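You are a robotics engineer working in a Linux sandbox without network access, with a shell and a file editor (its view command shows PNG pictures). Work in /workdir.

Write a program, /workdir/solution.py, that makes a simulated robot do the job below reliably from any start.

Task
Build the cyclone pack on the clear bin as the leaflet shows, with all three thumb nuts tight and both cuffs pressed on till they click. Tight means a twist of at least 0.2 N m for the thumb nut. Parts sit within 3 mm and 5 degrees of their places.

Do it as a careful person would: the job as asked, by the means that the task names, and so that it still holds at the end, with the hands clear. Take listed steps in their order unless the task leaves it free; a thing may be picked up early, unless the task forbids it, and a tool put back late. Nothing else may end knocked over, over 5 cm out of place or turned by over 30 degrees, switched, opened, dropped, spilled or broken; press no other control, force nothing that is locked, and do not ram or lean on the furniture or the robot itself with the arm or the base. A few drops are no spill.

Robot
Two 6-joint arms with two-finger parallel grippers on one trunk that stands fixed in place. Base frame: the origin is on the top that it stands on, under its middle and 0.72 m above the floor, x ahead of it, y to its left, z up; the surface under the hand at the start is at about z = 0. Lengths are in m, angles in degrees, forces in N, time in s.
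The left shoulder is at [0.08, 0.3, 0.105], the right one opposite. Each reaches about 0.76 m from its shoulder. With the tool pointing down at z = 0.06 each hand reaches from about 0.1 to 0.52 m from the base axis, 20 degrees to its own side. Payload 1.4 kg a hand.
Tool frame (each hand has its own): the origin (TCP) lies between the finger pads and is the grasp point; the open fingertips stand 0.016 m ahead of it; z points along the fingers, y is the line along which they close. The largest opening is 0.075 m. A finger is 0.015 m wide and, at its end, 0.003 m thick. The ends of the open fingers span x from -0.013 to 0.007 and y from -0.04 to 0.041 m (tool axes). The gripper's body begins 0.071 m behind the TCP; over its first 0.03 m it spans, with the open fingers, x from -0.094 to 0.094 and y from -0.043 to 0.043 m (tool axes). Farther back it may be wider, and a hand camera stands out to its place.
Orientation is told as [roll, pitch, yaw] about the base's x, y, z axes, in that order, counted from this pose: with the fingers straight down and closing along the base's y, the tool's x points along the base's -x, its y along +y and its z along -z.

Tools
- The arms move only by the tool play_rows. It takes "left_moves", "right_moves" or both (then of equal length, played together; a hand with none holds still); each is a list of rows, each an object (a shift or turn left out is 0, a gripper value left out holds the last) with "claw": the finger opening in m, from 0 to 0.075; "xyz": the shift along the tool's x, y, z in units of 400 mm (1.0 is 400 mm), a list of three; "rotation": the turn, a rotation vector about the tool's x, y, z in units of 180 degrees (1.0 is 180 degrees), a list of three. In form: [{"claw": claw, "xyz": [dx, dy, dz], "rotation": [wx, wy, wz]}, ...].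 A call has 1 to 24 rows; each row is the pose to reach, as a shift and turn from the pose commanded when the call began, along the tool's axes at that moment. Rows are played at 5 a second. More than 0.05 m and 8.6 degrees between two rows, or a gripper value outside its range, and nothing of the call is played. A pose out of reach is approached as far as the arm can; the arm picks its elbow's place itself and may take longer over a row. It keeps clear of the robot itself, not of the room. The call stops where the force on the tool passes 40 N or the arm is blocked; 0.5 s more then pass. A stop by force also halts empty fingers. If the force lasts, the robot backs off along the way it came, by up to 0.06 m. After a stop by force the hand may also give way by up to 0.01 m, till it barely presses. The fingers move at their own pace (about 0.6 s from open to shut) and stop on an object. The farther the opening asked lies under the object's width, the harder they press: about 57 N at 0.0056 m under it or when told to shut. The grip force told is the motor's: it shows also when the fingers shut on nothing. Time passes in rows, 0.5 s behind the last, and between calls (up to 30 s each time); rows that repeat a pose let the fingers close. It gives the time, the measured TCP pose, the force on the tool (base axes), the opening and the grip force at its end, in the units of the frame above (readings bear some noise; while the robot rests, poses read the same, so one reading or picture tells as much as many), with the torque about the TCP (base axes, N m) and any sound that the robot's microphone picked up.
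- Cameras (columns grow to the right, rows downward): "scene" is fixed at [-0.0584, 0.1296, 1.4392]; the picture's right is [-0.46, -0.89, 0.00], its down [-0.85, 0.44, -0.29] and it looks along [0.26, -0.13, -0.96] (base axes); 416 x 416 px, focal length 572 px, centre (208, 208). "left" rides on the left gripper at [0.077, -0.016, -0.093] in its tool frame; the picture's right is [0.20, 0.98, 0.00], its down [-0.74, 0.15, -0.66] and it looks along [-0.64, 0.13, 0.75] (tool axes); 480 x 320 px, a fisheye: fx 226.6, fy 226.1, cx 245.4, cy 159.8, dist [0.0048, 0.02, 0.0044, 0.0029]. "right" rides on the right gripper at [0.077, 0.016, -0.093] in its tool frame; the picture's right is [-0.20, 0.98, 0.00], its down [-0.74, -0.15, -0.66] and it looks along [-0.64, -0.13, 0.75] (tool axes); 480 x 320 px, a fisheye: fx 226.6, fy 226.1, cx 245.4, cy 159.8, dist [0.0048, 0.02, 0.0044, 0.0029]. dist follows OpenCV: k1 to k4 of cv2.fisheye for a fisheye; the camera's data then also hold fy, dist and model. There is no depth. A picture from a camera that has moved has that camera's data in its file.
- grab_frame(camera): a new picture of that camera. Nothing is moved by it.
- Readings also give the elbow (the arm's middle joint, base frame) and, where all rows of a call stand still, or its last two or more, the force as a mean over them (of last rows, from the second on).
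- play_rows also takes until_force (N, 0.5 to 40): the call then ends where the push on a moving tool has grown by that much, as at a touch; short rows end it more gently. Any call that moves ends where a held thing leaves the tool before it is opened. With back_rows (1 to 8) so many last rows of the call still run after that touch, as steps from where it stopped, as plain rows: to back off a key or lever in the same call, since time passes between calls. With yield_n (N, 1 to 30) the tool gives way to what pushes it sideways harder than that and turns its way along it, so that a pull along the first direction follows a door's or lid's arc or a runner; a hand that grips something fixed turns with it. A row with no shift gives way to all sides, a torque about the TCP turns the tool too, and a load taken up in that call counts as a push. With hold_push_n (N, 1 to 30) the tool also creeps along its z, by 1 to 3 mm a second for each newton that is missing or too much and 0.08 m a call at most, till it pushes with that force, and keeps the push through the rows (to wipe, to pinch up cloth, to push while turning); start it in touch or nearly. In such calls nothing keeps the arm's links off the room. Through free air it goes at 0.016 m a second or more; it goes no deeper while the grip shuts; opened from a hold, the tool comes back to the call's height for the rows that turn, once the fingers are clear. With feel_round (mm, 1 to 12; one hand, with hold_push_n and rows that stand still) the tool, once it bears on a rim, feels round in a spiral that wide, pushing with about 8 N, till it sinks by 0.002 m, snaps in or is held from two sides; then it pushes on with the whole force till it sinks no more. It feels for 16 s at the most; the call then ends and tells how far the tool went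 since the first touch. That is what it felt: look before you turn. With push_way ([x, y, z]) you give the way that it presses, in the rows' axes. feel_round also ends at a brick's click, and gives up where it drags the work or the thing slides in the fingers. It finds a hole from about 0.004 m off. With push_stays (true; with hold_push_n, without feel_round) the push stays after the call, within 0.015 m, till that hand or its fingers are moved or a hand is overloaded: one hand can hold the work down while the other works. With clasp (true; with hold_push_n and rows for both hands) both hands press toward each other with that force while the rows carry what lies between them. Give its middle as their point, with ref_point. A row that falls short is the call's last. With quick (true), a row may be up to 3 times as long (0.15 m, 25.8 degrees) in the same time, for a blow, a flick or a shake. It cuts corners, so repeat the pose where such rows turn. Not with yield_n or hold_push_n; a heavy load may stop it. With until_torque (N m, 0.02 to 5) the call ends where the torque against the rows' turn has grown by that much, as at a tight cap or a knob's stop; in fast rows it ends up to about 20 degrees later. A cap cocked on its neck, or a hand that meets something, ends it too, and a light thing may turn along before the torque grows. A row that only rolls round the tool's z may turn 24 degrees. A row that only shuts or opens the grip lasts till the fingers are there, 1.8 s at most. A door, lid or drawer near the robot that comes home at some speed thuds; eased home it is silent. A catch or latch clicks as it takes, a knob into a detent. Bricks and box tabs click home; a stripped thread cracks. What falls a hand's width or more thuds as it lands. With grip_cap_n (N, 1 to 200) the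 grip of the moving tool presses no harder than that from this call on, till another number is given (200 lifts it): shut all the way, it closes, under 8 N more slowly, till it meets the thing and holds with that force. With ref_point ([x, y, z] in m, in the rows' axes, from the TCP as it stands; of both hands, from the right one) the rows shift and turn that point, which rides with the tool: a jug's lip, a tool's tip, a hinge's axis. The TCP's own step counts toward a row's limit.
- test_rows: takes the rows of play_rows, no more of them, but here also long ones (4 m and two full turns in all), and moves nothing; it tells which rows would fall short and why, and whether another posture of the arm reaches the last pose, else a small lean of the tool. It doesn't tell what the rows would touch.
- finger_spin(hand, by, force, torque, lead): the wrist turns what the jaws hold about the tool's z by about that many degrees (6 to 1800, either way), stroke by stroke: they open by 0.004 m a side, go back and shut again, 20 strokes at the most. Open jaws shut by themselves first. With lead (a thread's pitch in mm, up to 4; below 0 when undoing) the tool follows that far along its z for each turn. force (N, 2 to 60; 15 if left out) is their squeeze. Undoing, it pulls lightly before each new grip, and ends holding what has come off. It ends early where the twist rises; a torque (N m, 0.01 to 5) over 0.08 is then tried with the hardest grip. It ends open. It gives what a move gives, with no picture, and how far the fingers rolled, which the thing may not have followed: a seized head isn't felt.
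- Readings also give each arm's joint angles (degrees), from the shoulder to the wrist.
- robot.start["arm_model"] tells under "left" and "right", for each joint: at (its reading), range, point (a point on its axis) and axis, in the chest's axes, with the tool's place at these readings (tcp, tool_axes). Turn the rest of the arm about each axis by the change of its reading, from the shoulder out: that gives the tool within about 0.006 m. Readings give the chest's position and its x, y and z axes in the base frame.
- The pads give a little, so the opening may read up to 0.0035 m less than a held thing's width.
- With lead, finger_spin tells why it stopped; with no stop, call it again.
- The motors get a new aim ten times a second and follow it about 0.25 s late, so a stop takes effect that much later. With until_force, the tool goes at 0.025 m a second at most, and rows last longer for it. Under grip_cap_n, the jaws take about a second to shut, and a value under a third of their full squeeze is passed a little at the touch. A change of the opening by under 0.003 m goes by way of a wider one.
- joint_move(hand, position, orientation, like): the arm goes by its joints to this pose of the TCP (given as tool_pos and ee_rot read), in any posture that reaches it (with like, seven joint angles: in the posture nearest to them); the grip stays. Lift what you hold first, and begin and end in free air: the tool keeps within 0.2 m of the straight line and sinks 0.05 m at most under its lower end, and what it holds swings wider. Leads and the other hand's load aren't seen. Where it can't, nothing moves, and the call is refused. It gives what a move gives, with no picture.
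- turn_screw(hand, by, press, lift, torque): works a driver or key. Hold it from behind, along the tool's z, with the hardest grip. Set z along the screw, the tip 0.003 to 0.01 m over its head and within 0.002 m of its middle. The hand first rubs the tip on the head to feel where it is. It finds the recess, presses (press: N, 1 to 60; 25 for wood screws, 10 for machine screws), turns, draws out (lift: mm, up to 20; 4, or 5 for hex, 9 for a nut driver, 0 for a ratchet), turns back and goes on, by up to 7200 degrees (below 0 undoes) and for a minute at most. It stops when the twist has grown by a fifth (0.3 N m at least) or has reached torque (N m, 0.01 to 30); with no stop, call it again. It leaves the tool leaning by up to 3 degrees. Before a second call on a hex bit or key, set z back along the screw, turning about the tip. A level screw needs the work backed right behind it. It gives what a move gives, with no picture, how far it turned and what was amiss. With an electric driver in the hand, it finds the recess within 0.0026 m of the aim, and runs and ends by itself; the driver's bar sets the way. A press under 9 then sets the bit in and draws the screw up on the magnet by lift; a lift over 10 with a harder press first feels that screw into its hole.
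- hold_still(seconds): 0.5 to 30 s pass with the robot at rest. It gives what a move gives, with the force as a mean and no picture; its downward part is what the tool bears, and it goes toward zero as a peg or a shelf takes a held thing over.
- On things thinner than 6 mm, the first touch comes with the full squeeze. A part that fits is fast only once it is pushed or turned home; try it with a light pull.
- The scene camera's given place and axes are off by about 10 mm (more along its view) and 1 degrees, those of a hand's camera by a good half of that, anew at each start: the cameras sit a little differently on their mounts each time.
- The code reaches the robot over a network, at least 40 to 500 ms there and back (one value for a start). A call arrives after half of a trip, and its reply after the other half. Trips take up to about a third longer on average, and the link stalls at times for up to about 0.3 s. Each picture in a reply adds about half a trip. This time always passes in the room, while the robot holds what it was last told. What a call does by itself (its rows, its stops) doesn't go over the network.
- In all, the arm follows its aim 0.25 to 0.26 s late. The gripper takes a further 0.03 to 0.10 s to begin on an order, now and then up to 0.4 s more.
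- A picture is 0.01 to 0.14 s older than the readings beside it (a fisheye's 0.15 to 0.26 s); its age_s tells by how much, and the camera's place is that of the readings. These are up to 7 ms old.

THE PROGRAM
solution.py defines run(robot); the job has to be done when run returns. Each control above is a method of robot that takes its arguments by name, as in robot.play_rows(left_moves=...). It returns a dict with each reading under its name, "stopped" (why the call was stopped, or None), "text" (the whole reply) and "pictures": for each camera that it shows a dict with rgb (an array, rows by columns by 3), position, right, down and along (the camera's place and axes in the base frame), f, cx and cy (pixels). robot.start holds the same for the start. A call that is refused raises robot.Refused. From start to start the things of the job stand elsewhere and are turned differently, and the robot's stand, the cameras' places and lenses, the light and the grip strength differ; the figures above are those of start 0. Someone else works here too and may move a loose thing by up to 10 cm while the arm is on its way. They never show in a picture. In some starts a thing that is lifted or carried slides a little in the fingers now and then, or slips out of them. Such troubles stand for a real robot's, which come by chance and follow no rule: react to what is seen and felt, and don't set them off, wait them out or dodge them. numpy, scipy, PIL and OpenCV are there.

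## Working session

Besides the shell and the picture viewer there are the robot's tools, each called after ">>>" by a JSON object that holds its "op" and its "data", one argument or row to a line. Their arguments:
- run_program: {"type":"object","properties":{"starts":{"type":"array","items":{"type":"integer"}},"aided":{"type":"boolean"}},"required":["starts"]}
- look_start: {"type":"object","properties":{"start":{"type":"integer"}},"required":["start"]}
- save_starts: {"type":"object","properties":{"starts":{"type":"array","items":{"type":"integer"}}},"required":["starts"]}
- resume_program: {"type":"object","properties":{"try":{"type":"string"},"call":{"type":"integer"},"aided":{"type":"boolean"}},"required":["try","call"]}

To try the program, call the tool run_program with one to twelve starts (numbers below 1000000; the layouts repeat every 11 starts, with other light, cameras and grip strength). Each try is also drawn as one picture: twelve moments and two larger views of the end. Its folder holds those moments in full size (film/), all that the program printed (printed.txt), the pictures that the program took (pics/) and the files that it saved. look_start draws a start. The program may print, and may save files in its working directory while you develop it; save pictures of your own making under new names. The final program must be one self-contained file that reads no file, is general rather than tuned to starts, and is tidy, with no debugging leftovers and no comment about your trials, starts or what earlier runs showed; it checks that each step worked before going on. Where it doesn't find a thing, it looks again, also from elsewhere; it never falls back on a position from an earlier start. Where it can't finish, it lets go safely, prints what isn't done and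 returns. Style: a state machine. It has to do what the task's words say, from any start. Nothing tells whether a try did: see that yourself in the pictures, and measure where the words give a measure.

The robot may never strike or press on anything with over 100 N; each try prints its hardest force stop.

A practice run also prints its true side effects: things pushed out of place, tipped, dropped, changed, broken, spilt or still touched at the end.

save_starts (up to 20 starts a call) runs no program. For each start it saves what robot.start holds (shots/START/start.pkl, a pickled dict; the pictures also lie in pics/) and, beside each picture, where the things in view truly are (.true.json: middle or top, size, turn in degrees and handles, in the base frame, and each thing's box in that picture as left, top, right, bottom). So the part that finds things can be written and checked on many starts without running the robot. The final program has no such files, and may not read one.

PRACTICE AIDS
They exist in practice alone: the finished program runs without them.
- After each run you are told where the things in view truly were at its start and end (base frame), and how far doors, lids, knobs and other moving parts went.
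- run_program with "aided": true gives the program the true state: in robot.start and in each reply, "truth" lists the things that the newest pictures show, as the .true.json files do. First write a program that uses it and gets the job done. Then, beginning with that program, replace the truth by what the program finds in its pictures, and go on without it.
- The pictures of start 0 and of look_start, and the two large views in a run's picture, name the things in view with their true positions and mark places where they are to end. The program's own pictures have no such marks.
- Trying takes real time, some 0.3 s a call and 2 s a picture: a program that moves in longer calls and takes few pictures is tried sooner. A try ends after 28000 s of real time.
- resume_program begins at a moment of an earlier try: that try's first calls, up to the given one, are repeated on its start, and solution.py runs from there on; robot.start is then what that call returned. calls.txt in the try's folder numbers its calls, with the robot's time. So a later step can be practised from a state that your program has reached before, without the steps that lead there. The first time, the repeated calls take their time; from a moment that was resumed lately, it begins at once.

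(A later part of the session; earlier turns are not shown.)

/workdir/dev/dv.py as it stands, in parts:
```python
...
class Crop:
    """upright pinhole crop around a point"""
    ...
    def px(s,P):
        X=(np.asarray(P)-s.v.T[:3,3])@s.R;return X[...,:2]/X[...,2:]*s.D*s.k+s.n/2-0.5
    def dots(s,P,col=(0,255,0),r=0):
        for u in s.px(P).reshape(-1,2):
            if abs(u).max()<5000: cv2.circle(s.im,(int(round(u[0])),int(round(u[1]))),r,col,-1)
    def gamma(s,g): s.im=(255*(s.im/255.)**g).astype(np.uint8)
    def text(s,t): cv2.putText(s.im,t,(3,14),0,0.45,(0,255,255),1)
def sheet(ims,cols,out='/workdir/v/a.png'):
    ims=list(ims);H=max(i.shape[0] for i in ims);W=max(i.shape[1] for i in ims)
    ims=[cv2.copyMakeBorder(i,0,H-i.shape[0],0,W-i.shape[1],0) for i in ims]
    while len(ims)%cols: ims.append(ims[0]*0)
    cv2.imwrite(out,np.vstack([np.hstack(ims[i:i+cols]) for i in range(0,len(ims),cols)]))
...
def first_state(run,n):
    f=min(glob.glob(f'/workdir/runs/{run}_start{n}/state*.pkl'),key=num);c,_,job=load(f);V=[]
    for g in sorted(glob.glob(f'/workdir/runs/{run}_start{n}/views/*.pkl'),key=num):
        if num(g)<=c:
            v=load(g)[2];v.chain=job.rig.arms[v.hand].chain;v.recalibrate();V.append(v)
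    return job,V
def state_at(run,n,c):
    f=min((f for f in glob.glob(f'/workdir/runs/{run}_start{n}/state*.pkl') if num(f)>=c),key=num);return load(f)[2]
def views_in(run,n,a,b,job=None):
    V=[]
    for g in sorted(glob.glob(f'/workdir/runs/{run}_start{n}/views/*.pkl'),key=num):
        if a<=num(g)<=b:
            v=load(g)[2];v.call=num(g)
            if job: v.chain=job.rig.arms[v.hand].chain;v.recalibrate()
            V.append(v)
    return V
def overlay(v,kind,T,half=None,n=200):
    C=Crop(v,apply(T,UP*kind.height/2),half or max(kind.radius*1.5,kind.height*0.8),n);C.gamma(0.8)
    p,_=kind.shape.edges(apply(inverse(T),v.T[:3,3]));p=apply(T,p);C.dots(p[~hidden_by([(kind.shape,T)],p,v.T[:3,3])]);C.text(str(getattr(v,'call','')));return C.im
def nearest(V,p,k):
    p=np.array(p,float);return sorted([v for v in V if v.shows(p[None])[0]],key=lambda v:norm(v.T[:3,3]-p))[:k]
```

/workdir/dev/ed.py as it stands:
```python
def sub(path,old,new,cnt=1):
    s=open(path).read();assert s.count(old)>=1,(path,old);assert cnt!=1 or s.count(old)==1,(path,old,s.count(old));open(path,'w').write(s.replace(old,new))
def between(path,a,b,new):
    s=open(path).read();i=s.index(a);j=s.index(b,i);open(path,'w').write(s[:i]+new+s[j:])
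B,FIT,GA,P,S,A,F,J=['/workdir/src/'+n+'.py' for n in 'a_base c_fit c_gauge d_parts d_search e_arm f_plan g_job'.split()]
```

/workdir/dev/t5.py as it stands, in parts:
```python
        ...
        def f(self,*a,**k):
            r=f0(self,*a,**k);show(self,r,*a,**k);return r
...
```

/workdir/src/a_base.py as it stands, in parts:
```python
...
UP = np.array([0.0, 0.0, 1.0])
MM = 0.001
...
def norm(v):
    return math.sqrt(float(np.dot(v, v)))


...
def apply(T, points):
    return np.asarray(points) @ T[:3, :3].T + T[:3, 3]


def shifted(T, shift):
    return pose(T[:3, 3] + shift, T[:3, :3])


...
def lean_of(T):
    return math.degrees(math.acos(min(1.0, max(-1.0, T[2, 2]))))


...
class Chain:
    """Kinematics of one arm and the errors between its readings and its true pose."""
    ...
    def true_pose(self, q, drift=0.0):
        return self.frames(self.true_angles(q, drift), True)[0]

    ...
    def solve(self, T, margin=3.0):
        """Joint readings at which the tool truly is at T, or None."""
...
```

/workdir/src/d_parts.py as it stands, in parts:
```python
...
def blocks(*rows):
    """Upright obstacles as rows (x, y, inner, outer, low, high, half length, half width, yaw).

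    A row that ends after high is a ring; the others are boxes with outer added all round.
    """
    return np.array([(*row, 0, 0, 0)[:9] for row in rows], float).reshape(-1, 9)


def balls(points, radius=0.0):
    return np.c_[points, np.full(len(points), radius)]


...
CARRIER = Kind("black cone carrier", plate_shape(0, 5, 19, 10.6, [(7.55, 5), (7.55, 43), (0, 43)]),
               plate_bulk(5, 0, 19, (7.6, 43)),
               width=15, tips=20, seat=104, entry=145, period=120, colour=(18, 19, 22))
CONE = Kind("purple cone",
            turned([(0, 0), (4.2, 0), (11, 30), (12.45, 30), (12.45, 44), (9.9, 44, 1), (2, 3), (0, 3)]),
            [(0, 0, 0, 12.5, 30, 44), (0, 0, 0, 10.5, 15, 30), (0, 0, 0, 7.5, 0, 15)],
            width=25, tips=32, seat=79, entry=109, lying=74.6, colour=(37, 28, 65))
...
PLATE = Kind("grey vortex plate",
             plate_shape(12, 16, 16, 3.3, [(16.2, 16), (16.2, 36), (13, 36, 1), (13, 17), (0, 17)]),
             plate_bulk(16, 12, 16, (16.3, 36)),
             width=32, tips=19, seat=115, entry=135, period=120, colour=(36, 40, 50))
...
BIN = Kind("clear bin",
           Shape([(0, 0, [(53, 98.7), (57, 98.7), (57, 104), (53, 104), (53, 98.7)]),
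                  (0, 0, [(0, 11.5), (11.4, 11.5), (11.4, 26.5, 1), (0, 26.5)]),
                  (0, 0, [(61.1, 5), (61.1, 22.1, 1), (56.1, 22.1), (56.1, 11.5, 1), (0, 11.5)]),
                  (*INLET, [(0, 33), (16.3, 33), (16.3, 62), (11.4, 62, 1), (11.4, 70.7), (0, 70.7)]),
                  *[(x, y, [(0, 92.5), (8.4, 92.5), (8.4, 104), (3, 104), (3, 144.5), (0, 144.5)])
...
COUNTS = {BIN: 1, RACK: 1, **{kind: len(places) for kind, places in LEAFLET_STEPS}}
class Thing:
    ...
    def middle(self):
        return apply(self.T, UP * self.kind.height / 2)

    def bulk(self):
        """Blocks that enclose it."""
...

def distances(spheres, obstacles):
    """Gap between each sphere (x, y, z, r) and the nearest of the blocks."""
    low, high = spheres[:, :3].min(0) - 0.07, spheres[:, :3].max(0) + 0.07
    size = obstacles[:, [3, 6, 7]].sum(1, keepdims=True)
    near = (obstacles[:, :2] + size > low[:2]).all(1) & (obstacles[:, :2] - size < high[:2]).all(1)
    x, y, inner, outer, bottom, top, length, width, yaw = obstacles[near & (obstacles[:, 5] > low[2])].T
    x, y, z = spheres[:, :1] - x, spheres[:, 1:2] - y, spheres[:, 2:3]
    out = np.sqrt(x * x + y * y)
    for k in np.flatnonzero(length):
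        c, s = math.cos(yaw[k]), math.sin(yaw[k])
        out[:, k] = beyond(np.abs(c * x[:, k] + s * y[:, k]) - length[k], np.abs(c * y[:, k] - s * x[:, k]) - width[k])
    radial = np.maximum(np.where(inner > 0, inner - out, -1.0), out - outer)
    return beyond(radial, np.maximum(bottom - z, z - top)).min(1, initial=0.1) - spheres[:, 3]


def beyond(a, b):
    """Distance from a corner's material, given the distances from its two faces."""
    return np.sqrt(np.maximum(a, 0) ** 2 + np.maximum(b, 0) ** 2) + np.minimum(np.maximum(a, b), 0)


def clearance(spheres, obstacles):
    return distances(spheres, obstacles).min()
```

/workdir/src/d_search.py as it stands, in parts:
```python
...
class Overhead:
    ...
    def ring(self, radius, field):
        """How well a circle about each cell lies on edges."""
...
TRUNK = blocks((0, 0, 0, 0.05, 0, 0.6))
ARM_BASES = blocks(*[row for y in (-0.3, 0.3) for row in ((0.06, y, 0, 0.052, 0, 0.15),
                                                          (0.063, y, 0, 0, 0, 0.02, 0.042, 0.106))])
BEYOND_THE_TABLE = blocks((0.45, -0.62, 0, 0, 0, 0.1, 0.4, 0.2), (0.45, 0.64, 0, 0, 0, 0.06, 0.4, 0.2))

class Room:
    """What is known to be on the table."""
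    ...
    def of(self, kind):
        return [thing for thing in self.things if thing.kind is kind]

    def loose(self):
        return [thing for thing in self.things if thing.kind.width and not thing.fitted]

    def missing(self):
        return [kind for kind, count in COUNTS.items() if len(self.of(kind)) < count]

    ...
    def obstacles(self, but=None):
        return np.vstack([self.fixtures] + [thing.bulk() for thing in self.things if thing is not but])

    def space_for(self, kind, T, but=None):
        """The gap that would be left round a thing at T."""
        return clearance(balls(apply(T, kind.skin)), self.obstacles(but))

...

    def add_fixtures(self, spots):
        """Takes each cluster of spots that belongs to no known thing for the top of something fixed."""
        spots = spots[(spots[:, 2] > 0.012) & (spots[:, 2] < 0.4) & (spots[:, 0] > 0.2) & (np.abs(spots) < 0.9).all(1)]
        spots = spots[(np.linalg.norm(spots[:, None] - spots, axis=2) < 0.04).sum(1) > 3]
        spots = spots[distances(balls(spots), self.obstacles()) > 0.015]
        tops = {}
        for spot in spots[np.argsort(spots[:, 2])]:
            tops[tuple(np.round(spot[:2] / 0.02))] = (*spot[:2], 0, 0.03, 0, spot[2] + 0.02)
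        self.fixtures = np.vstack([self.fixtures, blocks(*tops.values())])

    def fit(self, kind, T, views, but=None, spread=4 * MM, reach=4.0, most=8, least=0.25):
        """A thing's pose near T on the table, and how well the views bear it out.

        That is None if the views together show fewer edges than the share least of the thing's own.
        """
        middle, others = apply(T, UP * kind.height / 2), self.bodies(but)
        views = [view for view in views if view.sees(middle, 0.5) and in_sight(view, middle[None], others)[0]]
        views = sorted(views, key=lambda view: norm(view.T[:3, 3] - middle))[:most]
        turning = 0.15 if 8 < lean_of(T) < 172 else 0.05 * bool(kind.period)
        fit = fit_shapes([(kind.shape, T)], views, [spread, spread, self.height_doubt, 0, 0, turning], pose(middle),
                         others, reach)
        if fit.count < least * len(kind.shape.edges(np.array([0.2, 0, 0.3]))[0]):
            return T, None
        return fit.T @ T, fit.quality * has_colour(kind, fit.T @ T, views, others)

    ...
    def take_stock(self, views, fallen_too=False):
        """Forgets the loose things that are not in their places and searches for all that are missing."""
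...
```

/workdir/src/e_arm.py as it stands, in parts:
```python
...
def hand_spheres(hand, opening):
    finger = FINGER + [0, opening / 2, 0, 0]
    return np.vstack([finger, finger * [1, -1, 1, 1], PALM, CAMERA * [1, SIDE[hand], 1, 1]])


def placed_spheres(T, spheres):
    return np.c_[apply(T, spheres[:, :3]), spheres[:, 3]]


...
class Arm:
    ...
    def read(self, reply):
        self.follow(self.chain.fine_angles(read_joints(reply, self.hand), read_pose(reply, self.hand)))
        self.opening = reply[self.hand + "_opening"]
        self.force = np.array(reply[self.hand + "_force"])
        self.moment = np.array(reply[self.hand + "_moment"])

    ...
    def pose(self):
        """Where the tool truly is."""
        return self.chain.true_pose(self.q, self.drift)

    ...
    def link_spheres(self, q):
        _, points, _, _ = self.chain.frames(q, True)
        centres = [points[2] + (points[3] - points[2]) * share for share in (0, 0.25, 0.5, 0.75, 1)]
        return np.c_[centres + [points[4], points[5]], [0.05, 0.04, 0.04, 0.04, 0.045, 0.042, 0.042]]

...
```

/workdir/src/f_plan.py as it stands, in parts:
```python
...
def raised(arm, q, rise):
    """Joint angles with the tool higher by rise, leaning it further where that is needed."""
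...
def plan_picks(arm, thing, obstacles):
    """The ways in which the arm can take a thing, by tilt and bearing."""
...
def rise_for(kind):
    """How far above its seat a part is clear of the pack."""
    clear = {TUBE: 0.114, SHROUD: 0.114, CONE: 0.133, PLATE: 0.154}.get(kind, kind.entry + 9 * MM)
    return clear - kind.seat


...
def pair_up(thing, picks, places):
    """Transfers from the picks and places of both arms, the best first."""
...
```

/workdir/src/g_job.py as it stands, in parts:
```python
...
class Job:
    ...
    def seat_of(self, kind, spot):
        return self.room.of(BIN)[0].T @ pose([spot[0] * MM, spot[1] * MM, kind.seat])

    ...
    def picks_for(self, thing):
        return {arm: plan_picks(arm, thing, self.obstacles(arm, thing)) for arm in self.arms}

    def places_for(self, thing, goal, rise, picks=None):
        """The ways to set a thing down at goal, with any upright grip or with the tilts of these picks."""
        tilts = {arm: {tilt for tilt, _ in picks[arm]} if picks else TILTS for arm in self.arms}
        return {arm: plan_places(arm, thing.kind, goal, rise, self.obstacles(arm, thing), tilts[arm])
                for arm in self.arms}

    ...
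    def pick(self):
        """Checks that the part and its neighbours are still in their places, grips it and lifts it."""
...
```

```bash
cd /workdir; cat > /tmp/v3.py <<'EOF'
exec(open('/workdir/dev/dv.py').read())
job=state_at('024',22,458);R=job.room;arm=job.arm;th=job.thing;tr=job.transfer
print('q',np.degrees(arm.q).round(),arm.pose()[:3,3].round(3),'pick path',np.degrees(tr.pick.path).round(),'place',np.degrees(tr.place.path).round(),tr.pick.rise,tr.pick.aside)
q0=arm.chain.solve(shifted(tr.pick.T,tr.pick.aside+UP*(tr.pick.rise+3*MM)))
skin=balls(apply(job.held,th.kind.skin));hand=hand_spheres(arm.hand,0.032);obs=job.obstacles(arm,th)
for r in (0,0.03,0.07,0.12,0.18,0.25):
    q=raised(arm,q0,r) if r else q0
    if q is None: print(r,None);continue
    T=arm.chain.true_pose(q);S=placed_spheres(T,skin)
    print(r,round(lean_of(T)),'part',round(clearance(S,obs)*1e3,1),'hand',round(clearance(placed_spheres(T,hand),obs)*1e3,1),'links',round(clearance(arm.link_spheres(q)[2:],obs)*1e3,1),'fix',round(clearance(S,R.fixtures)*1e3,1),[(o.kind.name,round(clearance(S,o.bulk())*1e3)) for o in R.things if o is not th and clearance(S,o.bulk())<0.012])
d=[(round(clearance(placed_spheres(arm.chain.true_pose(q0),skin),f[None])*1e3),f.round(3)) for f in R.fixtures];print(sorted(d,key=lambda x:x[0])[:3])
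print([(t.kind.name,t.T[:2,3].round(3)) for t in R.things if norm(t.T[:2,3]-th.T[:2,3])<0.2])
V=views_in('024',22,459,500,job);p=np.array([.41,-.258,0.016])
sheet([overlay(v,PLATE,shifted(th.T,tr.pick.aside),0.13,300) for v in nearest(V,p,3)],3)
EOF
python3 /tmp/v3.py
```

```text
q [ 11.  16. 105.  46. 108.  53.] [ 0.418 -0.255  0.042] pick path [[ 13.  11. 103.  53. 109.  55.]
 [ 13.  13. 110.  44. 109.  55.]] place [[68. 32. 76. 50. 89. -8.]
 [68. 33. 81. 43. 89. -8.]] 0.03900000000000001 [ 0.02078461 -0.012       0.        ]
0 160 part -7.7 hand 39.7 links 55.0 fix -7.7 []
0.03 160 part 6.3 hand 51.0 links 55.0 fix 6.3 []
0.07 160 part 46.3 hand 56.0 links 55.0 fix 46.3 []
0.12 160 part 100.0 hand 56.0 links 55.0 fix 100.0 []
0.18 148 part 100.0 hand 56.0 links 55.0 fix 100.0 []
0.25 141 part 100.0 hand 56.0 links 55.0 fix 100.0 []
[(-8, array([ 0.36 , -0.212,  0.   ,  0.03 ,  0.   ,  0.065,  0.   ,  0.   ,  0.   ])), (92, array([ 0.45, -0.62,  0.  ,  0.  ,  0.  ,  0.1 ,  0.4 ,  0.2 ,  0.  ])), (100, array([0.  , 0.  , 0.  , 0.05, 0.  , 0.6 , 0.  , 0.  , 0.  ]))]
[('wooden rack', array([ 0.273, -0.157])), ('grey vortex plate', array([ 0.402, -0.247])), ('purple filter lid', array([ 0.58 , -0.221]))]
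```

View /workdir/v/a.png

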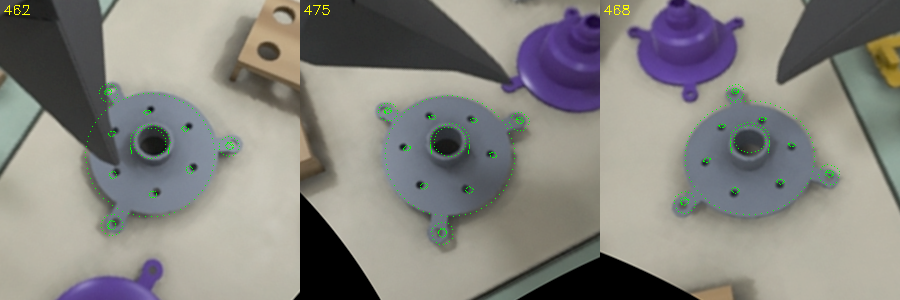

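```bash
cd /workdir; cat > /tmp/v4.py <<'EOF'
exec(open('/workdir/dev/dv.py').read())
im=np.full((2*300,4*300,3),255,np.uint8);ims=[]
for run,ns in (('022',range(1,12)),('024',range(12,23))):
  for n in ns:
    job=state_at(run,n,0);F=job.room.fixtures[7:]
    odd=F[(F[:,0]<0.55)&(abs(F[:,1])<0.4)]
    print(n,len(F),odd[:,[0,1,5]].round(2).tolist())
    if run=='024':
        im=np.full((250,250,3),255,np.uint8);px=lambda p:(int(125-p[1]*200),int(230-p[0]*200))
        for f in F: cv2.circle(im,px(f),6,(0,int(255-f[5]*900),200),-1)
        for t in job.room.things: cv2.circle(im,px(t.T[:3,3]),int(t.kind.radius*200),(200,0,0),1)
        cv2.putText(im,str(n),(3,14),0,0.5,0);cv2.rectangle(im,(0,0),(249,249),0);ims.append(im)
sheet(ims,4)
EOF
python3 /tmp/v4.py; grep -n "def sure_spots" -A12 src/c_gauge.py
```

```text
1 99 []
2 95 []
3 95 []
4 104 [[0.54, 0.07, 0.03]]
5 95 []
6 92 []
7 97 []
8 93 []
9 99 [[0.54, -0.01, 0.05]]
10 96 []
11 105 []
12 76 [[0.55, 0.23, 0.16], [0.54, 0.24, 0.17], [0.55, 0.25, 0.19]]
13 113 []
14 95 []
15 103 []
16 93 []
17 108 []
18 91 []
19 97 []
20 89 []
21 99 []
22 97 [[0.36, -0.21, 0.06]]
203:    def sure_spots(self):
204-        return self.spots[np.trace(self.spot_spread, axis1=1, axis2=2) < 0.008 ** 2]
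205-
206-    def match_things(self, things, reach):
207-        """Fits the errors and the places of things that stand on the table to their edges."""
208-        bodies = [(thing.kind.shape, thing.T) for thing in things]
209-        traces = []
210-        for i, view in enumerate(self.views):
211-            for k, (shape, T) in enumerate(bodies):
212-                if view.sees(T[:3, 3], 0.45):
213-                    trace = Trace(view, shape, T, bodies[:k] + bodies[k + 1:], reach)
214-                    traces += [(i, k, trace)] * (len(trace.points) >= 6)
215-            view.gradient = None
```

```bash
cd /workdir; grep -n "PRINT\|approach\|stock" runs/024_start21/log.txt | sed -n '14,70p' | cut -c1-200
```

```text
175:[268 526]    approach True 78 left tilt 20 goal [335.3  18.9  79. ] 0 cost 1.73 room [37.   2.3] aside [0. 0. 0.] at [393.8 140.7   0. ]
201:[294 564] PRINT Done: purple cone.
203:[298 579]    approach True 61 right tilt 20 goal [335.2 -19.2  79. ] 0 cost 1.72 room [30.4  2.3] aside [0. 0. 0.] at [ 478.5 -345.1    0. ]
206:[299 579] PRINT Setback: the purple cone is not where it was.
208:[318 613]    fit take_stock/fit yellow q 0.56 85 [0.8 1.1 0.1 0.  0.  0. ]
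209:[318 613]    fit take_stock/fit cone q 0.65 89 [1.1 0.2 0.2 0.  0.  0. ]
213:[318 613]    stock 6 missing ['purple cone'] fallen []
215:[340 679]    stock 6 missing [] fallen [('purple cone', array([ 420.2, -299.6,   10.4]), 75)]
217:[345 724]    approach True 12 left tilt 38 goal [ 160. -160.    0.] 0 cost 2.94 room [10.9 39.6] aside [0. 0. 0.] at [ 121.9 -215.5    0. ]
220:[348 728]    text: ["left hand out of reach, approached as far as the arm can: row 2 (row 2: the arm would meet the robot's body; short by 0.004 m and 0.0 degrees)"]
222:[350 730] PRINT Setback: the fingers did not get hold of the purple cone.
224:[372 774]    fit take_stock/fit cone q 0.72 88 [ 1.3 -0.2  0.2  0.   0.   0. ]
225:[372 774]    fit take_stock/fit nut q 0.65 48 [-1.8 -0.8 -0.2  0.   0.   0. ]
232:[372 774]    stock 6 missing [] fallen [('purple cone', array([ 420.2, -299.6,   10.4]), 75)]
242:[384 821]    approach True 12 right tilt 0 goal [ 320. -320.    0.] 0 cost 4.6 room [12.2 37. ] aside [0. 0. 0.] at [ 121.  -214.8   -0.3]
257:[400 845] PRINT Setback: the purple cone needs a new grip.
259:[402 853]    approach True 64 right tilt 20 goal [335.2 -19.2  79. ] 0 cost 1.75 room [37.3  2.3] aside [0. 0. 0.] at [ 321.2 -320.6    0. ]
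285:[430 893] PRINT Done: purple cone.
287:[430 893]    approach False 0
288:[430 893]    approach False 0
289:[430 893]    approach False 0
290:[430 893]    approach False 0
291:[430 893]    approach False 0
292:[432 908]    approach True 16 right tilt 26 goal [320. 200.   0.] 0 cost 0.43 room [30.2 56. ] aside [ 8.  13.9  0. ] at [ 403.5 -236.2    0. ]
308:[454 945] PRINT Setback: the grey vortex plate needs a new grip.
310:[454 945]    approach False 0
311:[456 961]    approach True 9 right tilt 96 goal [ 298.8 -280.     4. ] 75 cost 0.71 room [47.6 29.7] aside [0. 0. 0.] at [ 399.2 -296.8    4.5]
326:[474 987] PRINT Setback: the purple cone needs a new grip.
364:[492 1018]    stock 6 missing [] fallen [('purple cone', array([ 321.4, -280.4,    8.3]), 75)]
366:[492 1018]    approach False 0
367:[494 1039]    approach True 8 right tilt 60 goal [ 438.4 -240.6    0.3] 4 cost 0.4 room [38.7 29.2] aside [0. 0. 0.] at [ 300.2 -280.4    2.4]
382:[511 1067] PRINT Setback: the purple cone needs a new grip.
385:[529 1097]    stock 6 missing [] fallen []
387:[531 1122]    approach True 68 right tilt 26 goal [401.3  18.8  79. ] 0 cost 1.9 room [56.   2.4] aside [0. 0. 0.] at [ 445.  -241.2    0.1]
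413:[556 1158] PRINT Done: purple cone.
415:[556 1158]    approach False 0
416:[556 1158]    approach False 0
417:[556 1158]    approach False 0
418:[556 1158] PRINT Setback: there is no way to bring the purple cone to its place.
420:[576 1200]    fit take_stock/fit sleeve q 0.61 129 [ 0.2  0.4 -0.   0.   0.   0. ]
421:[576 1200]    fit take_stock/fit nut q 0.45 48 [ 0.5 -0.1 -0.1  0.   0.   0. ]
430:[576 1200]    stock 6 missing [] fallen []
432:[576 1200]    approach False 0
433:[576 1200]    approach False 0
434:[576 1200]    approach False 0
435:[576 1200] PRINT Setback: there is no way to bring the purple cone to its place.
437:[597 1260]    fit take_stock/fit sleeve q 0.6 129 [ 0.3  0.1 -0.1  0.   0.   0. ]
438:[597 1260]    fit take_stock/fit nut q 0.45 48 [ 0.7 -0.3 -0.2  0.   0.   0. ]
444:[597 1260]    stock 6 missing [] fallen []
446:[597 1260]    approach False 0
447:[597 1260]    approach False 0
448:[597 1260]    approach False 0
449:[597 1260] PRINT Setback: there is no way to bring the purple cone to its place.
451:[618 1318]    fit take_stock/fit sleeve q 0.58 129 [ 0.3 -0.  -0.1  0.   0.   0. ]
452:[618 1318]    fit take_stock/fit nut q 0.43 48 [ 0.6 -0.4 -0.2  0.   0.   0. ]
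460:[618 1318]    stock 6 missing [] fallen []
462:[618 1318]    approach False 0
```

View /workdir/v/a.png

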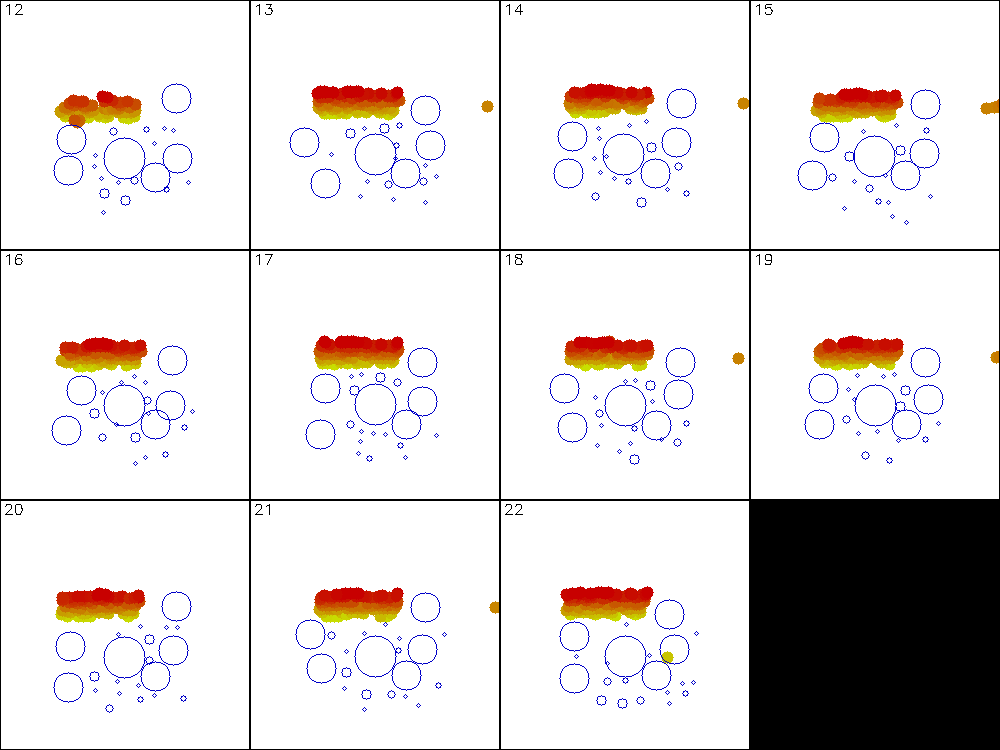

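```bash
cd /workdir; cat > /tmp/v3.py <<'EOF'
exec(open('/workdir/dev/dv.py').read())
job=state_at('024',21,556);R=job.room
th=[t for t in R.loose() if t.kind.name==CONE.name][0];print(th.T[:3,3]);S=balls(apply(th.T,th.kind.skin))
print([(t.kind.name,t.T[:2,3].round(3),round(clearance(S,t.bulk())*1e3)) for t in R.things if norm(t.T[:2,3]-th.T[:2,3])<0.2])
d=[(round(clearance(S,f[None])*1e3),f[[0,1,5]].round(3).tolist()) for f in R.fixtures];print(sorted(d,key=lambda x:x[0])[:6])
for name,obs in (('all',lambda a:job.obstacles(a,th)),('nofix',lambda a:job.obstacles(a,th)[len(R.fixtures):]),('fix',lambda a:R.fixtures)):
    for a in job.arms: P=plan_picks(a,th,obs(a));print(name,a.hand,len(P),sorted({k[0] for k in P}))
V=first_state('024',21)[1]
ims=[]
for v in nearest(V,th.middle(),6):
    C=Crop(v,th.middle(),0.14,300)
    for f in R.fixtures[7:]:
        if norm(f[:2]-th.T[:2,3])<0.12: C.dots(np.array([f[0],f[1],f[5]-0.02]),r=2)
    ims.append(C.im)
sheet(ims,3,'/workdir/v/b.png')
EOF
python3 /tmp/v3.py
```

```text
Traceback (most recent call last):
  File "/tmp/v3.py", line 3, in <module>
    th=[t for t in R.loose() if t.kind.name==CONE.name][0];print(th.T[:3,3]);S=balls(apply(th.T,th.kind.skin))
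       ~~~~~~~~~~~~~~~~~~~~~~~~~~~~~~~~~~~~~~~~~~~~~~~~^^^
IndexError: list index out of range
```

```bash
cd /workdir; sed -i "s/state_at('024',21,556)/state_at('024',21,531)/; s/th=\[t for t in R.loose() if t.kind.name==CONE.name\]\[0\]/th=[t for t in R.loose() if t.kind.name==CONE.name and t.T[0,3]>0.5][0]/; s/state_at('024',21,531)/state_at('024',21,529)/" /tmp/v3.py; python3 /tmp/v3.py
```

```text
[ 0.52600117 -0.05081968  0.        ]
[('clear bin', array([ 0.368, -0.   ]), 74), ('black cone carrier', array([ 0.368, -0.   ]), 100), ('mesh shroud', array([ 0.368, -0.   ]), 100), ('red dust tube', array([ 0.368, -0.   ]), 100), ('purple cone', array([ 0.368, -0.038]), 100), ('purple cone', array([ 0.526, -0.051]), -8), ('purple cone', array([0.368, 0.038]), 100), ('thumb nut', array([0.483, 0.053]), 100), ('purple cone', array([ 0.335, -0.019]), 100)]
[(0, [0.567, -0.057, 0.044]), (7, [0.568, -0.03, 0.077]), (8, [0.571, -0.069, 0.042]), (12, [0.576, -0.034, 0.049]), (23, [0.581, -0.083, 0.065]), (39, [0.607, -0.043, 0.122])]
all left 0 []
all right 0 []
nofix left 5 [38, 46]
nofix right 22 [20, 26, 32, 38, 46]
fix left 2 [38, 46]
fix right 2 [38, 46]
```

View /workdir/v/b.png

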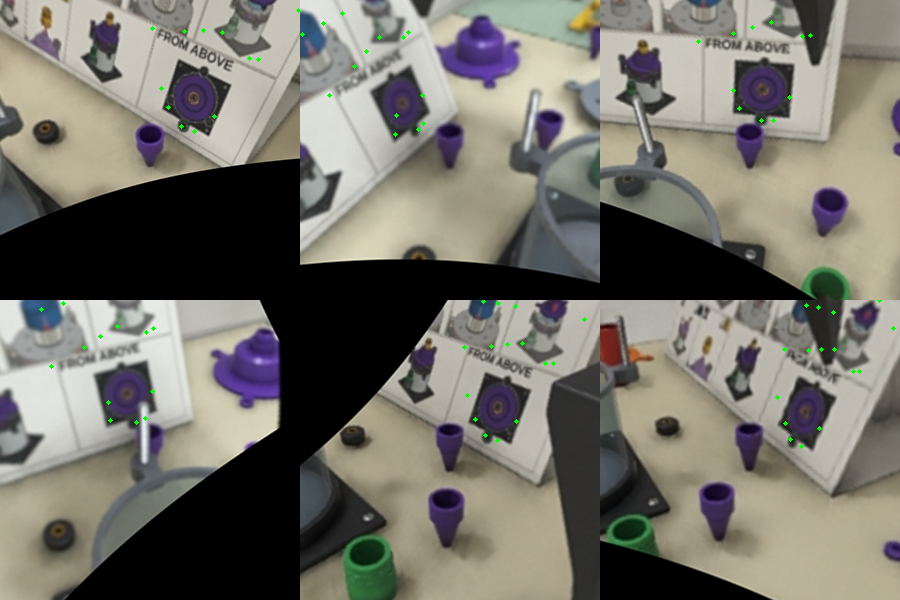

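```bash
cd /workdir; cat > /tmp/v4.py <<'EOF'
exec(open('/workdir/dev/dv.py').read())
for run,ns in (('022',range(1,12)),('024',range(12,23))):
  for n in ns:
    job=state_at(run,n,0);F=job.room.fixtures[7:];S=np.c_[F[:,:2],F[:,5]-0.02];S=S[abs(S[:,1])<0.42]
    A=np.c_[np.ones(len(S)),S[:,1:]];w=np.ones(len(S))
    for s in (30,20,10,5,5,4,4):
        c=np.linalg.lstsq(A*w[:,None],S[:,0]*w,rcond=None)[0];r=S[:,0]-A@c;w=1/(1+(r/(s*MM))**2)
    I=S[abs(r)<0.006];print(n,len(S),len(I),c.round(3),'y',I[:,1].min().round(3),I[:,1].max().round(3),'z',I[:,2].min().round(3),I[:,2].max().round(3),'bin',job.room.of(BIN)[0].T[:2,3].round(3))
EOF
python3 /tmp/v4.py
```

```text
1 97 96 [0.55  0.006 0.445] y -0.073 0.321 z 0.016 0.267 bin [0.359 0.004]
2 95 93 [0.571 0.002 0.443] y -0.119 0.281 z 0.018 0.277 bin [0.376 0.   ]
3 94 93 [0.579 0.004 0.438] y -0.113 0.285 z 0.019 0.278 bin [0.379 0.007]
4 99 98 [ 0.56  -0.003  0.443] y -0.104 0.281 z 0.012 0.277 bin [0.365 0.001]
5 94 94 [ 0.561 -0.001  0.446] y -0.09 0.305 z 0.015 0.277 bin [0.37  0.005]
6 90 89 [0.57  0.005 0.444] y -0.111 0.278 z 0.016 0.277 bin [ 0.376 -0.003]
7 97 94 [0.565 0.011 0.444] y -0.117 0.276 z 0.012 0.275 bin [ 0.371 -0.002]
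8 93 93 [0.571 0.008 0.441] y -0.118 0.277 z 0.016 0.276 bin [ 0.376 -0.003]
9 97 95 [ 0.562 -0.009  0.441] y -0.079 0.315 z 0.015 0.277 bin [0.365 0.002]
10 95 92 [0.563 0.002 0.442] y -0.12 0.278 z 0.015 0.277 bin [ 0.368 -0.001]
11 101 100 [ 0.567 -0.011  0.443] y -0.11 0.293 z 0.017 0.278 bin [ 0.37  -0.002]
12 76 73 [0.552 0.005 0.44 ] y -0.052 0.321 z 0.02 0.26 bin [0.36  0.003]
13 112 112 [0.571 0.001 0.441] y -0.121 0.285 z 0.017 0.278 bin [ 0.377 -0.   ]
14 94 93 [0.578 0.005 0.442] y -0.115 0.275 z 0.017 0.277 bin [0.379 0.006]
15 99 97 [ 0.56  -0.002  0.441] y -0.111 0.292 z 0.016 0.277 bin [0.366 0.001]
16 93 93 [ 0.562 -0.001  0.445] y -0.083 0.318 z 0.015 0.276 bin [0.37  0.004]
17 106 106 [0.57  0.004 0.443] y -0.115 0.279 z 0.015 0.278 bin [ 0.375 -0.002]
18 90 88 [0.566 0.011 0.444] y -0.117 0.275 z 0.015 0.277 bin [ 0.371 -0.003]
19 95 93 [0.569 0.006 0.444] y -0.113 0.277 z 0.015 0.277 bin [ 0.375 -0.004]
20 89 88 [ 0.561 -0.01   0.439] y -0.074 0.318 z 0.02 0.277 bin [0.364 0.002]
21 98 96 [0.562 0.004 0.443] y -0.113 0.279 z 0.015 0.277 bin [ 0.368 -0.   ]
22 97 96 [ 0.567 -0.012  0.443] y -0.114 0.294 z 0.019 0.276 bin [ 0.37  -0.002]
```

```bash
cd /workdir; grep -n "PRINT\|approach\|stock" runs/024_start20/log.txt | sed -n '9,16p' | cut -c1-160; cat > /tmp/v3.py <<'EOF'
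exec(open('/workdir/dev/dv.py').read())
job=state_at('024',20,200);R=job.room
V=views_in('024',20,150,600,job);p=np.array([.123-.006,.242+.002,0.01]);ims=[]
for v in nearest(V,p,40)[::7][:6]:
    C=Crop(v,p,0.14,300);C.gamma(0.7);C.text(f'{v.call} {v.hand}');ims.append(C.im)
sheet(ims,3)
EOF
python3 /tmp/v3.py
```

```text
94:[172 335] PRINT Setback: the black cone carrier is not where it was.
96:[191 372]    fit take_stock/fit yellow q 0.55 84 [ 0.3  0.7 -0.1  0.   0.   0. ]
97:[191 372]    stock 6 missing ['black cone carrier'] fallen []
99:[209 403]    fit take_stock/fit filter q 0.55 98 [-0.6 -1.   0.   0.   0.   0. ]
100:[209 403]    fit take_stock/fit nut q 0.63 52 [-0.2 -0.7  0.1  0.   0.   0. ]
101:[209 403]    stock 6 missing ['black cone carrier'] fallen []
103:[257 514]    stock 12 missing ['black cone carrier'] fallen []
105:[299 595]    stock 12 missing ['black cone carrier'] fallen []
```

View /workdir/v/a.png

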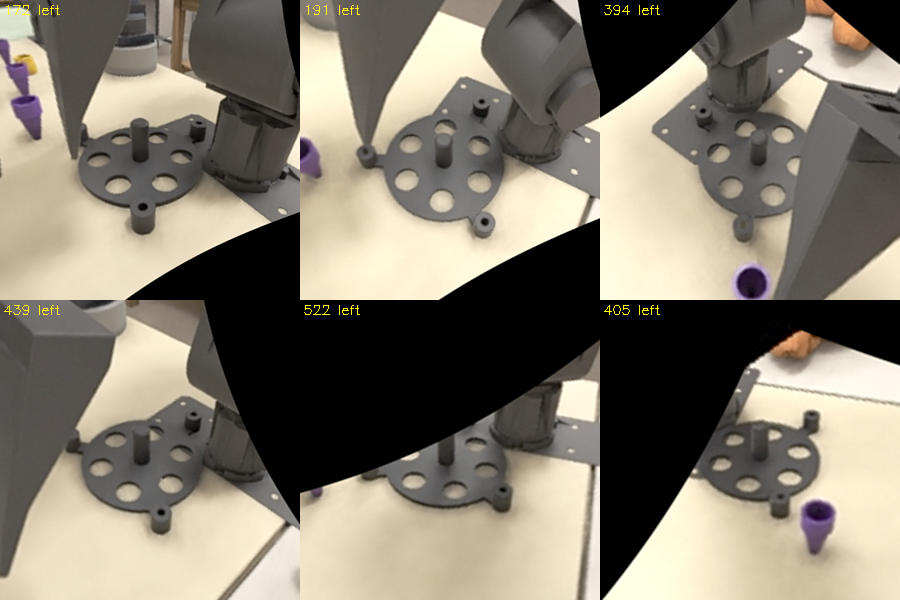

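```bash
cd /workdir; cat > /tmp/v3.py <<'EOF'
exec(open('/workdir/dev/dv.py').read())
job=state_at('024',20,200);R=job.room
for a in job.arms: print(a.hand,a.chain.points[:3].round(4),a.chain.errors[Chain.BASE].round(4))
V=views_in('024',20,150,600,job);p=np.array([.06,.3,0.06]);ims=[]
ch=job.rig.arms['left'].chain;c=ch.points[0]+ch.errors[Chain.BASE][:3]
W=nearest(V,p,400);W=[v for v in W if v.hand=='left'][:12:4]+[v for v in W if v.hand=='right'][:9:3]
for v in W:
    C=Crop(v,p,0.12,400);C.gamma(0.6);C.text(f'{v.call} {v.hand} {np.degrees(v.q[0]):.0f}')
    for r,z,col in((.033,0,(0,255,0)),(.033,.055,(0,255,0)),(.052,.06,(0,0,255)),(.052,.15,(0,0,255))): C.dots([(c[0]+x,c[1]+y,z) for x,y in ring(60,r)],col)
    C.dots([(c[0]+x,c[1]+y,0) for x in(-.036,.036) for y in np.linspace(-.1,.1,40)],(255,0,0))
    ims.append(C.im)
sheet(ims,3)
EOF
python3 /tmp/v3.py
```

```text
left [[0.0599 0.2999 0.064 ]
 [0.0799 0.2997 0.1049]
 [0.1923 0.299  0.3438]] [-0.0016 -0.0004 -0.0029 -0.0023 -0.0169 -0.0006]
right [[ 0.0599 -0.3001  0.064 ]
 [ 0.0799 -0.2999  0.1049]
 [ 0.195  -0.2992  0.3425]] [ 0.0021  0.0019 -0.0032  0.0018 -0.0198 -0.    ]
```

View /workdir/v/a.png

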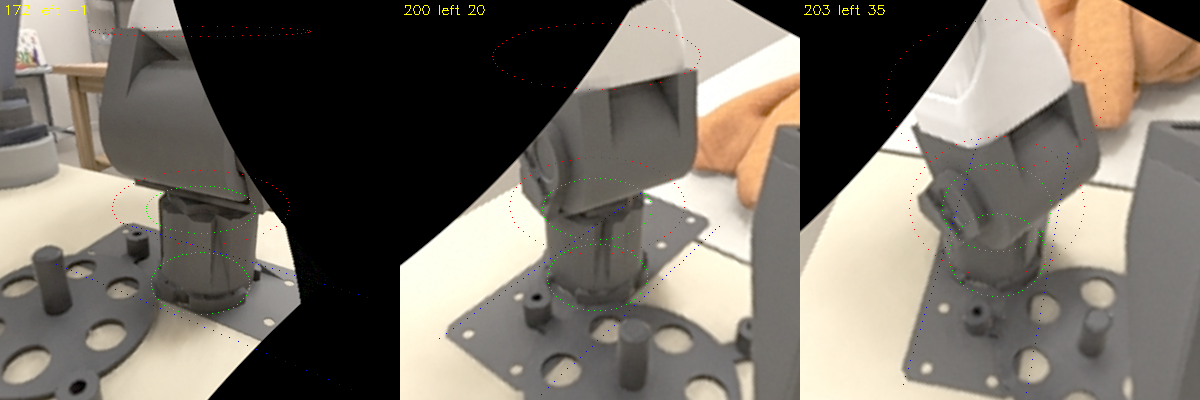

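```bash
cd /workdir; cat > /tmp/e6.py <<'EOF'
exec(open('/workdir/dev/ed.py').read())
between(S,'ARM_BASES = ','BEYOND_THE_TABLE =','''ARM_BASES = blocks(*[(0.06, y, 0, *row) for y in (-0.3, 0.3) for row in ((0.034, 0, 0.06), (0.055, 0.06, 0.15))])
''')
between(S,'    def add_fixtures(self','    def fit(self','''    def add_leaflet(self, spots):
        """Fits the leaning board with the leaflet to the spots that belong to no thing, and keeps clear of it."""
        spots = spots[(spots[:, 2] > 0.012) & (spots[:, 0] > 0.2) & (np.abs(spots) < [0.9, 0.42, 0.4]).all(1)]
        spots = spots[distances(balls(spots), self.obstacles()) > 0.015]
        terms, weights = np.c_[np.ones(len(spots)), spots[:, 1:]], np.ones(len(spots))
        for width in (30, 20, 10, 5, 5, 4):
            front, skew, lean = np.linalg.lstsq(terms * weights[:, None], spots[:, 0] * weights, rcond=None)[0]
            weights = 1 / (1 + ((spots[:, 0] - terms @ [front, skew, lean]) / (width * MM)) ** 2)
        low, high = spots[weights > 0.4].min(0), spots[weights > 0.4].max(0)
        y, half = (low[1] + high[1]) / 2, (high[1] - low[1]) / 2 + 0.04
        steps = [(front + skew * y + lean * z + 0.096, y, 0, 0, 0, z + 0.015, 0.1, half, -math.atan(skew))
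                 for z in np.arange(0, high[2] + 0.03, 0.015)]
        self.fixtures = np.vstack([self.fixtures, blocks(*steps)])

''')
sub(J,'add_fixtures','add_leaflet')
between(P,'def distances(spheres','    radial = ','''def distances(spheres, obstacles):
    """Gap between each sphere (x, y, z, r) and the nearest of the blocks."""
    low, high = spheres[:, :3].min(0) - 0.07, spheres[:, :3].max(0) + 0.07
    c, s = np.cos(obstacles[:, 8:]), np.sin(obstacles[:, 8:])
    size = obstacles[:, 3:4] + np.abs(c) * obstacles[:, [6, 7]] + np.abs(s) * obstacles[:, [7, 6]]
    near = (obstacles[:, :2] + size > low[:2]).all(1) & (obstacles[:, :2] - size < high[:2]).all(1)
    x, y, inner, outer, bottom, top, length, width, yaw = obstacles[near & (obstacles[:, 5] > low[2])].T
    x, y, z = spheres[:, :1] - x, spheres[:, 1:2] - y, spheres[:, 2:3]
    out, box = np.sqrt(x * x + y * y), length > 0
    x, y, c, s = x[:, box], y[:, box], np.cos(yaw[box]), np.sin(yaw[box])
    out[:, box] = beyond(np.abs(c * x + s * y) - length[box], np.abs(c * y - s * x) - width[box])
''')
EOF
python3 /tmp/e6.py
cat >> dev/dv.py <<'EOF'
def refresh(job):
    """brings an old checkpoint up to date with the source"""
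    R=job.room;F=R.fixtures[7:];R.fixtures=Room().fixtures
    for t in R.things: t.kind=next(k for k in COUNTS if k.name==t.kind.name)
    R.add_leaflet(np.c_[F[:,:2],F[:,5]-0.02]);return R
EOF
cat > /tmp/v3.py <<'EOF'
exec(open('/workdir/dev/dv.py').read())
job=state_at('024',21,529);R=refresh(job);print(R.fixtures[-2:].round(3))
th=[t for t in R.loose() if t.kind is CONE and t.T[0,3]>0.5][0]
t=time.process_time()
for a,P in job.picks_for(th).items(): print(a.hand,len(P),sorted({k[0] for k in P}),max([p.room for p in P.values()]+[0]))
print(time.process_time()-t)
job=state_at('024',20,172);R=refresh(job);V=views_in('024',20,173,191,job);R.take_stock(V,True);print([k.name for k in R.missing()])
if R.missing(): V=views_in('024',20,192,209,job);R.take_stock(V,True);print([k.name for k in R.missing()])
th=R.of(CARRIER)[0];print(th.T[:3,3],R.space_for(CARRIER,th.T,th))
picks=job.picks_for(th)
for a,P in picks.items(): print(a.hand,len(P),sorted({k[0] for k in P}),[(k,round(p.room*1e3),round(p.cost,1),p.aside.round(3)) for k,p in P.items()][:3])
print([(t.arm.hand,t.tilt,t.bearing,round(t.cost,1)) for t in pair_up(th,picks,job.places_for(th,job.seat_of(CARRIER,(0,0)),rise_for(CARRIER)))])
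EOF
python3 /tmp/v3.py
```

```text
[[ 0.785  0.083  0.     0.     0.     0.3    0.1    0.236 -0.004]
 [ 0.792  0.083  0.     0.     0.     0.315  0.1    0.236 -0.004]]
left 5 [38, 46] 0.01935595553443407
right 22 [20, 26, 32, 38, 46] 0.023127911844274845
0.686424264
[]
[ 0.12749225  0.24364423 -0.0005598 ] -0.0017545682513141203
left 0 [] []
right 1 [46] [((46, 60), 4, np.float64(1.2), array([-0.   , -0.024,  0.   ]))]
[('right', 46, 60, np.float64(5.8))]
```

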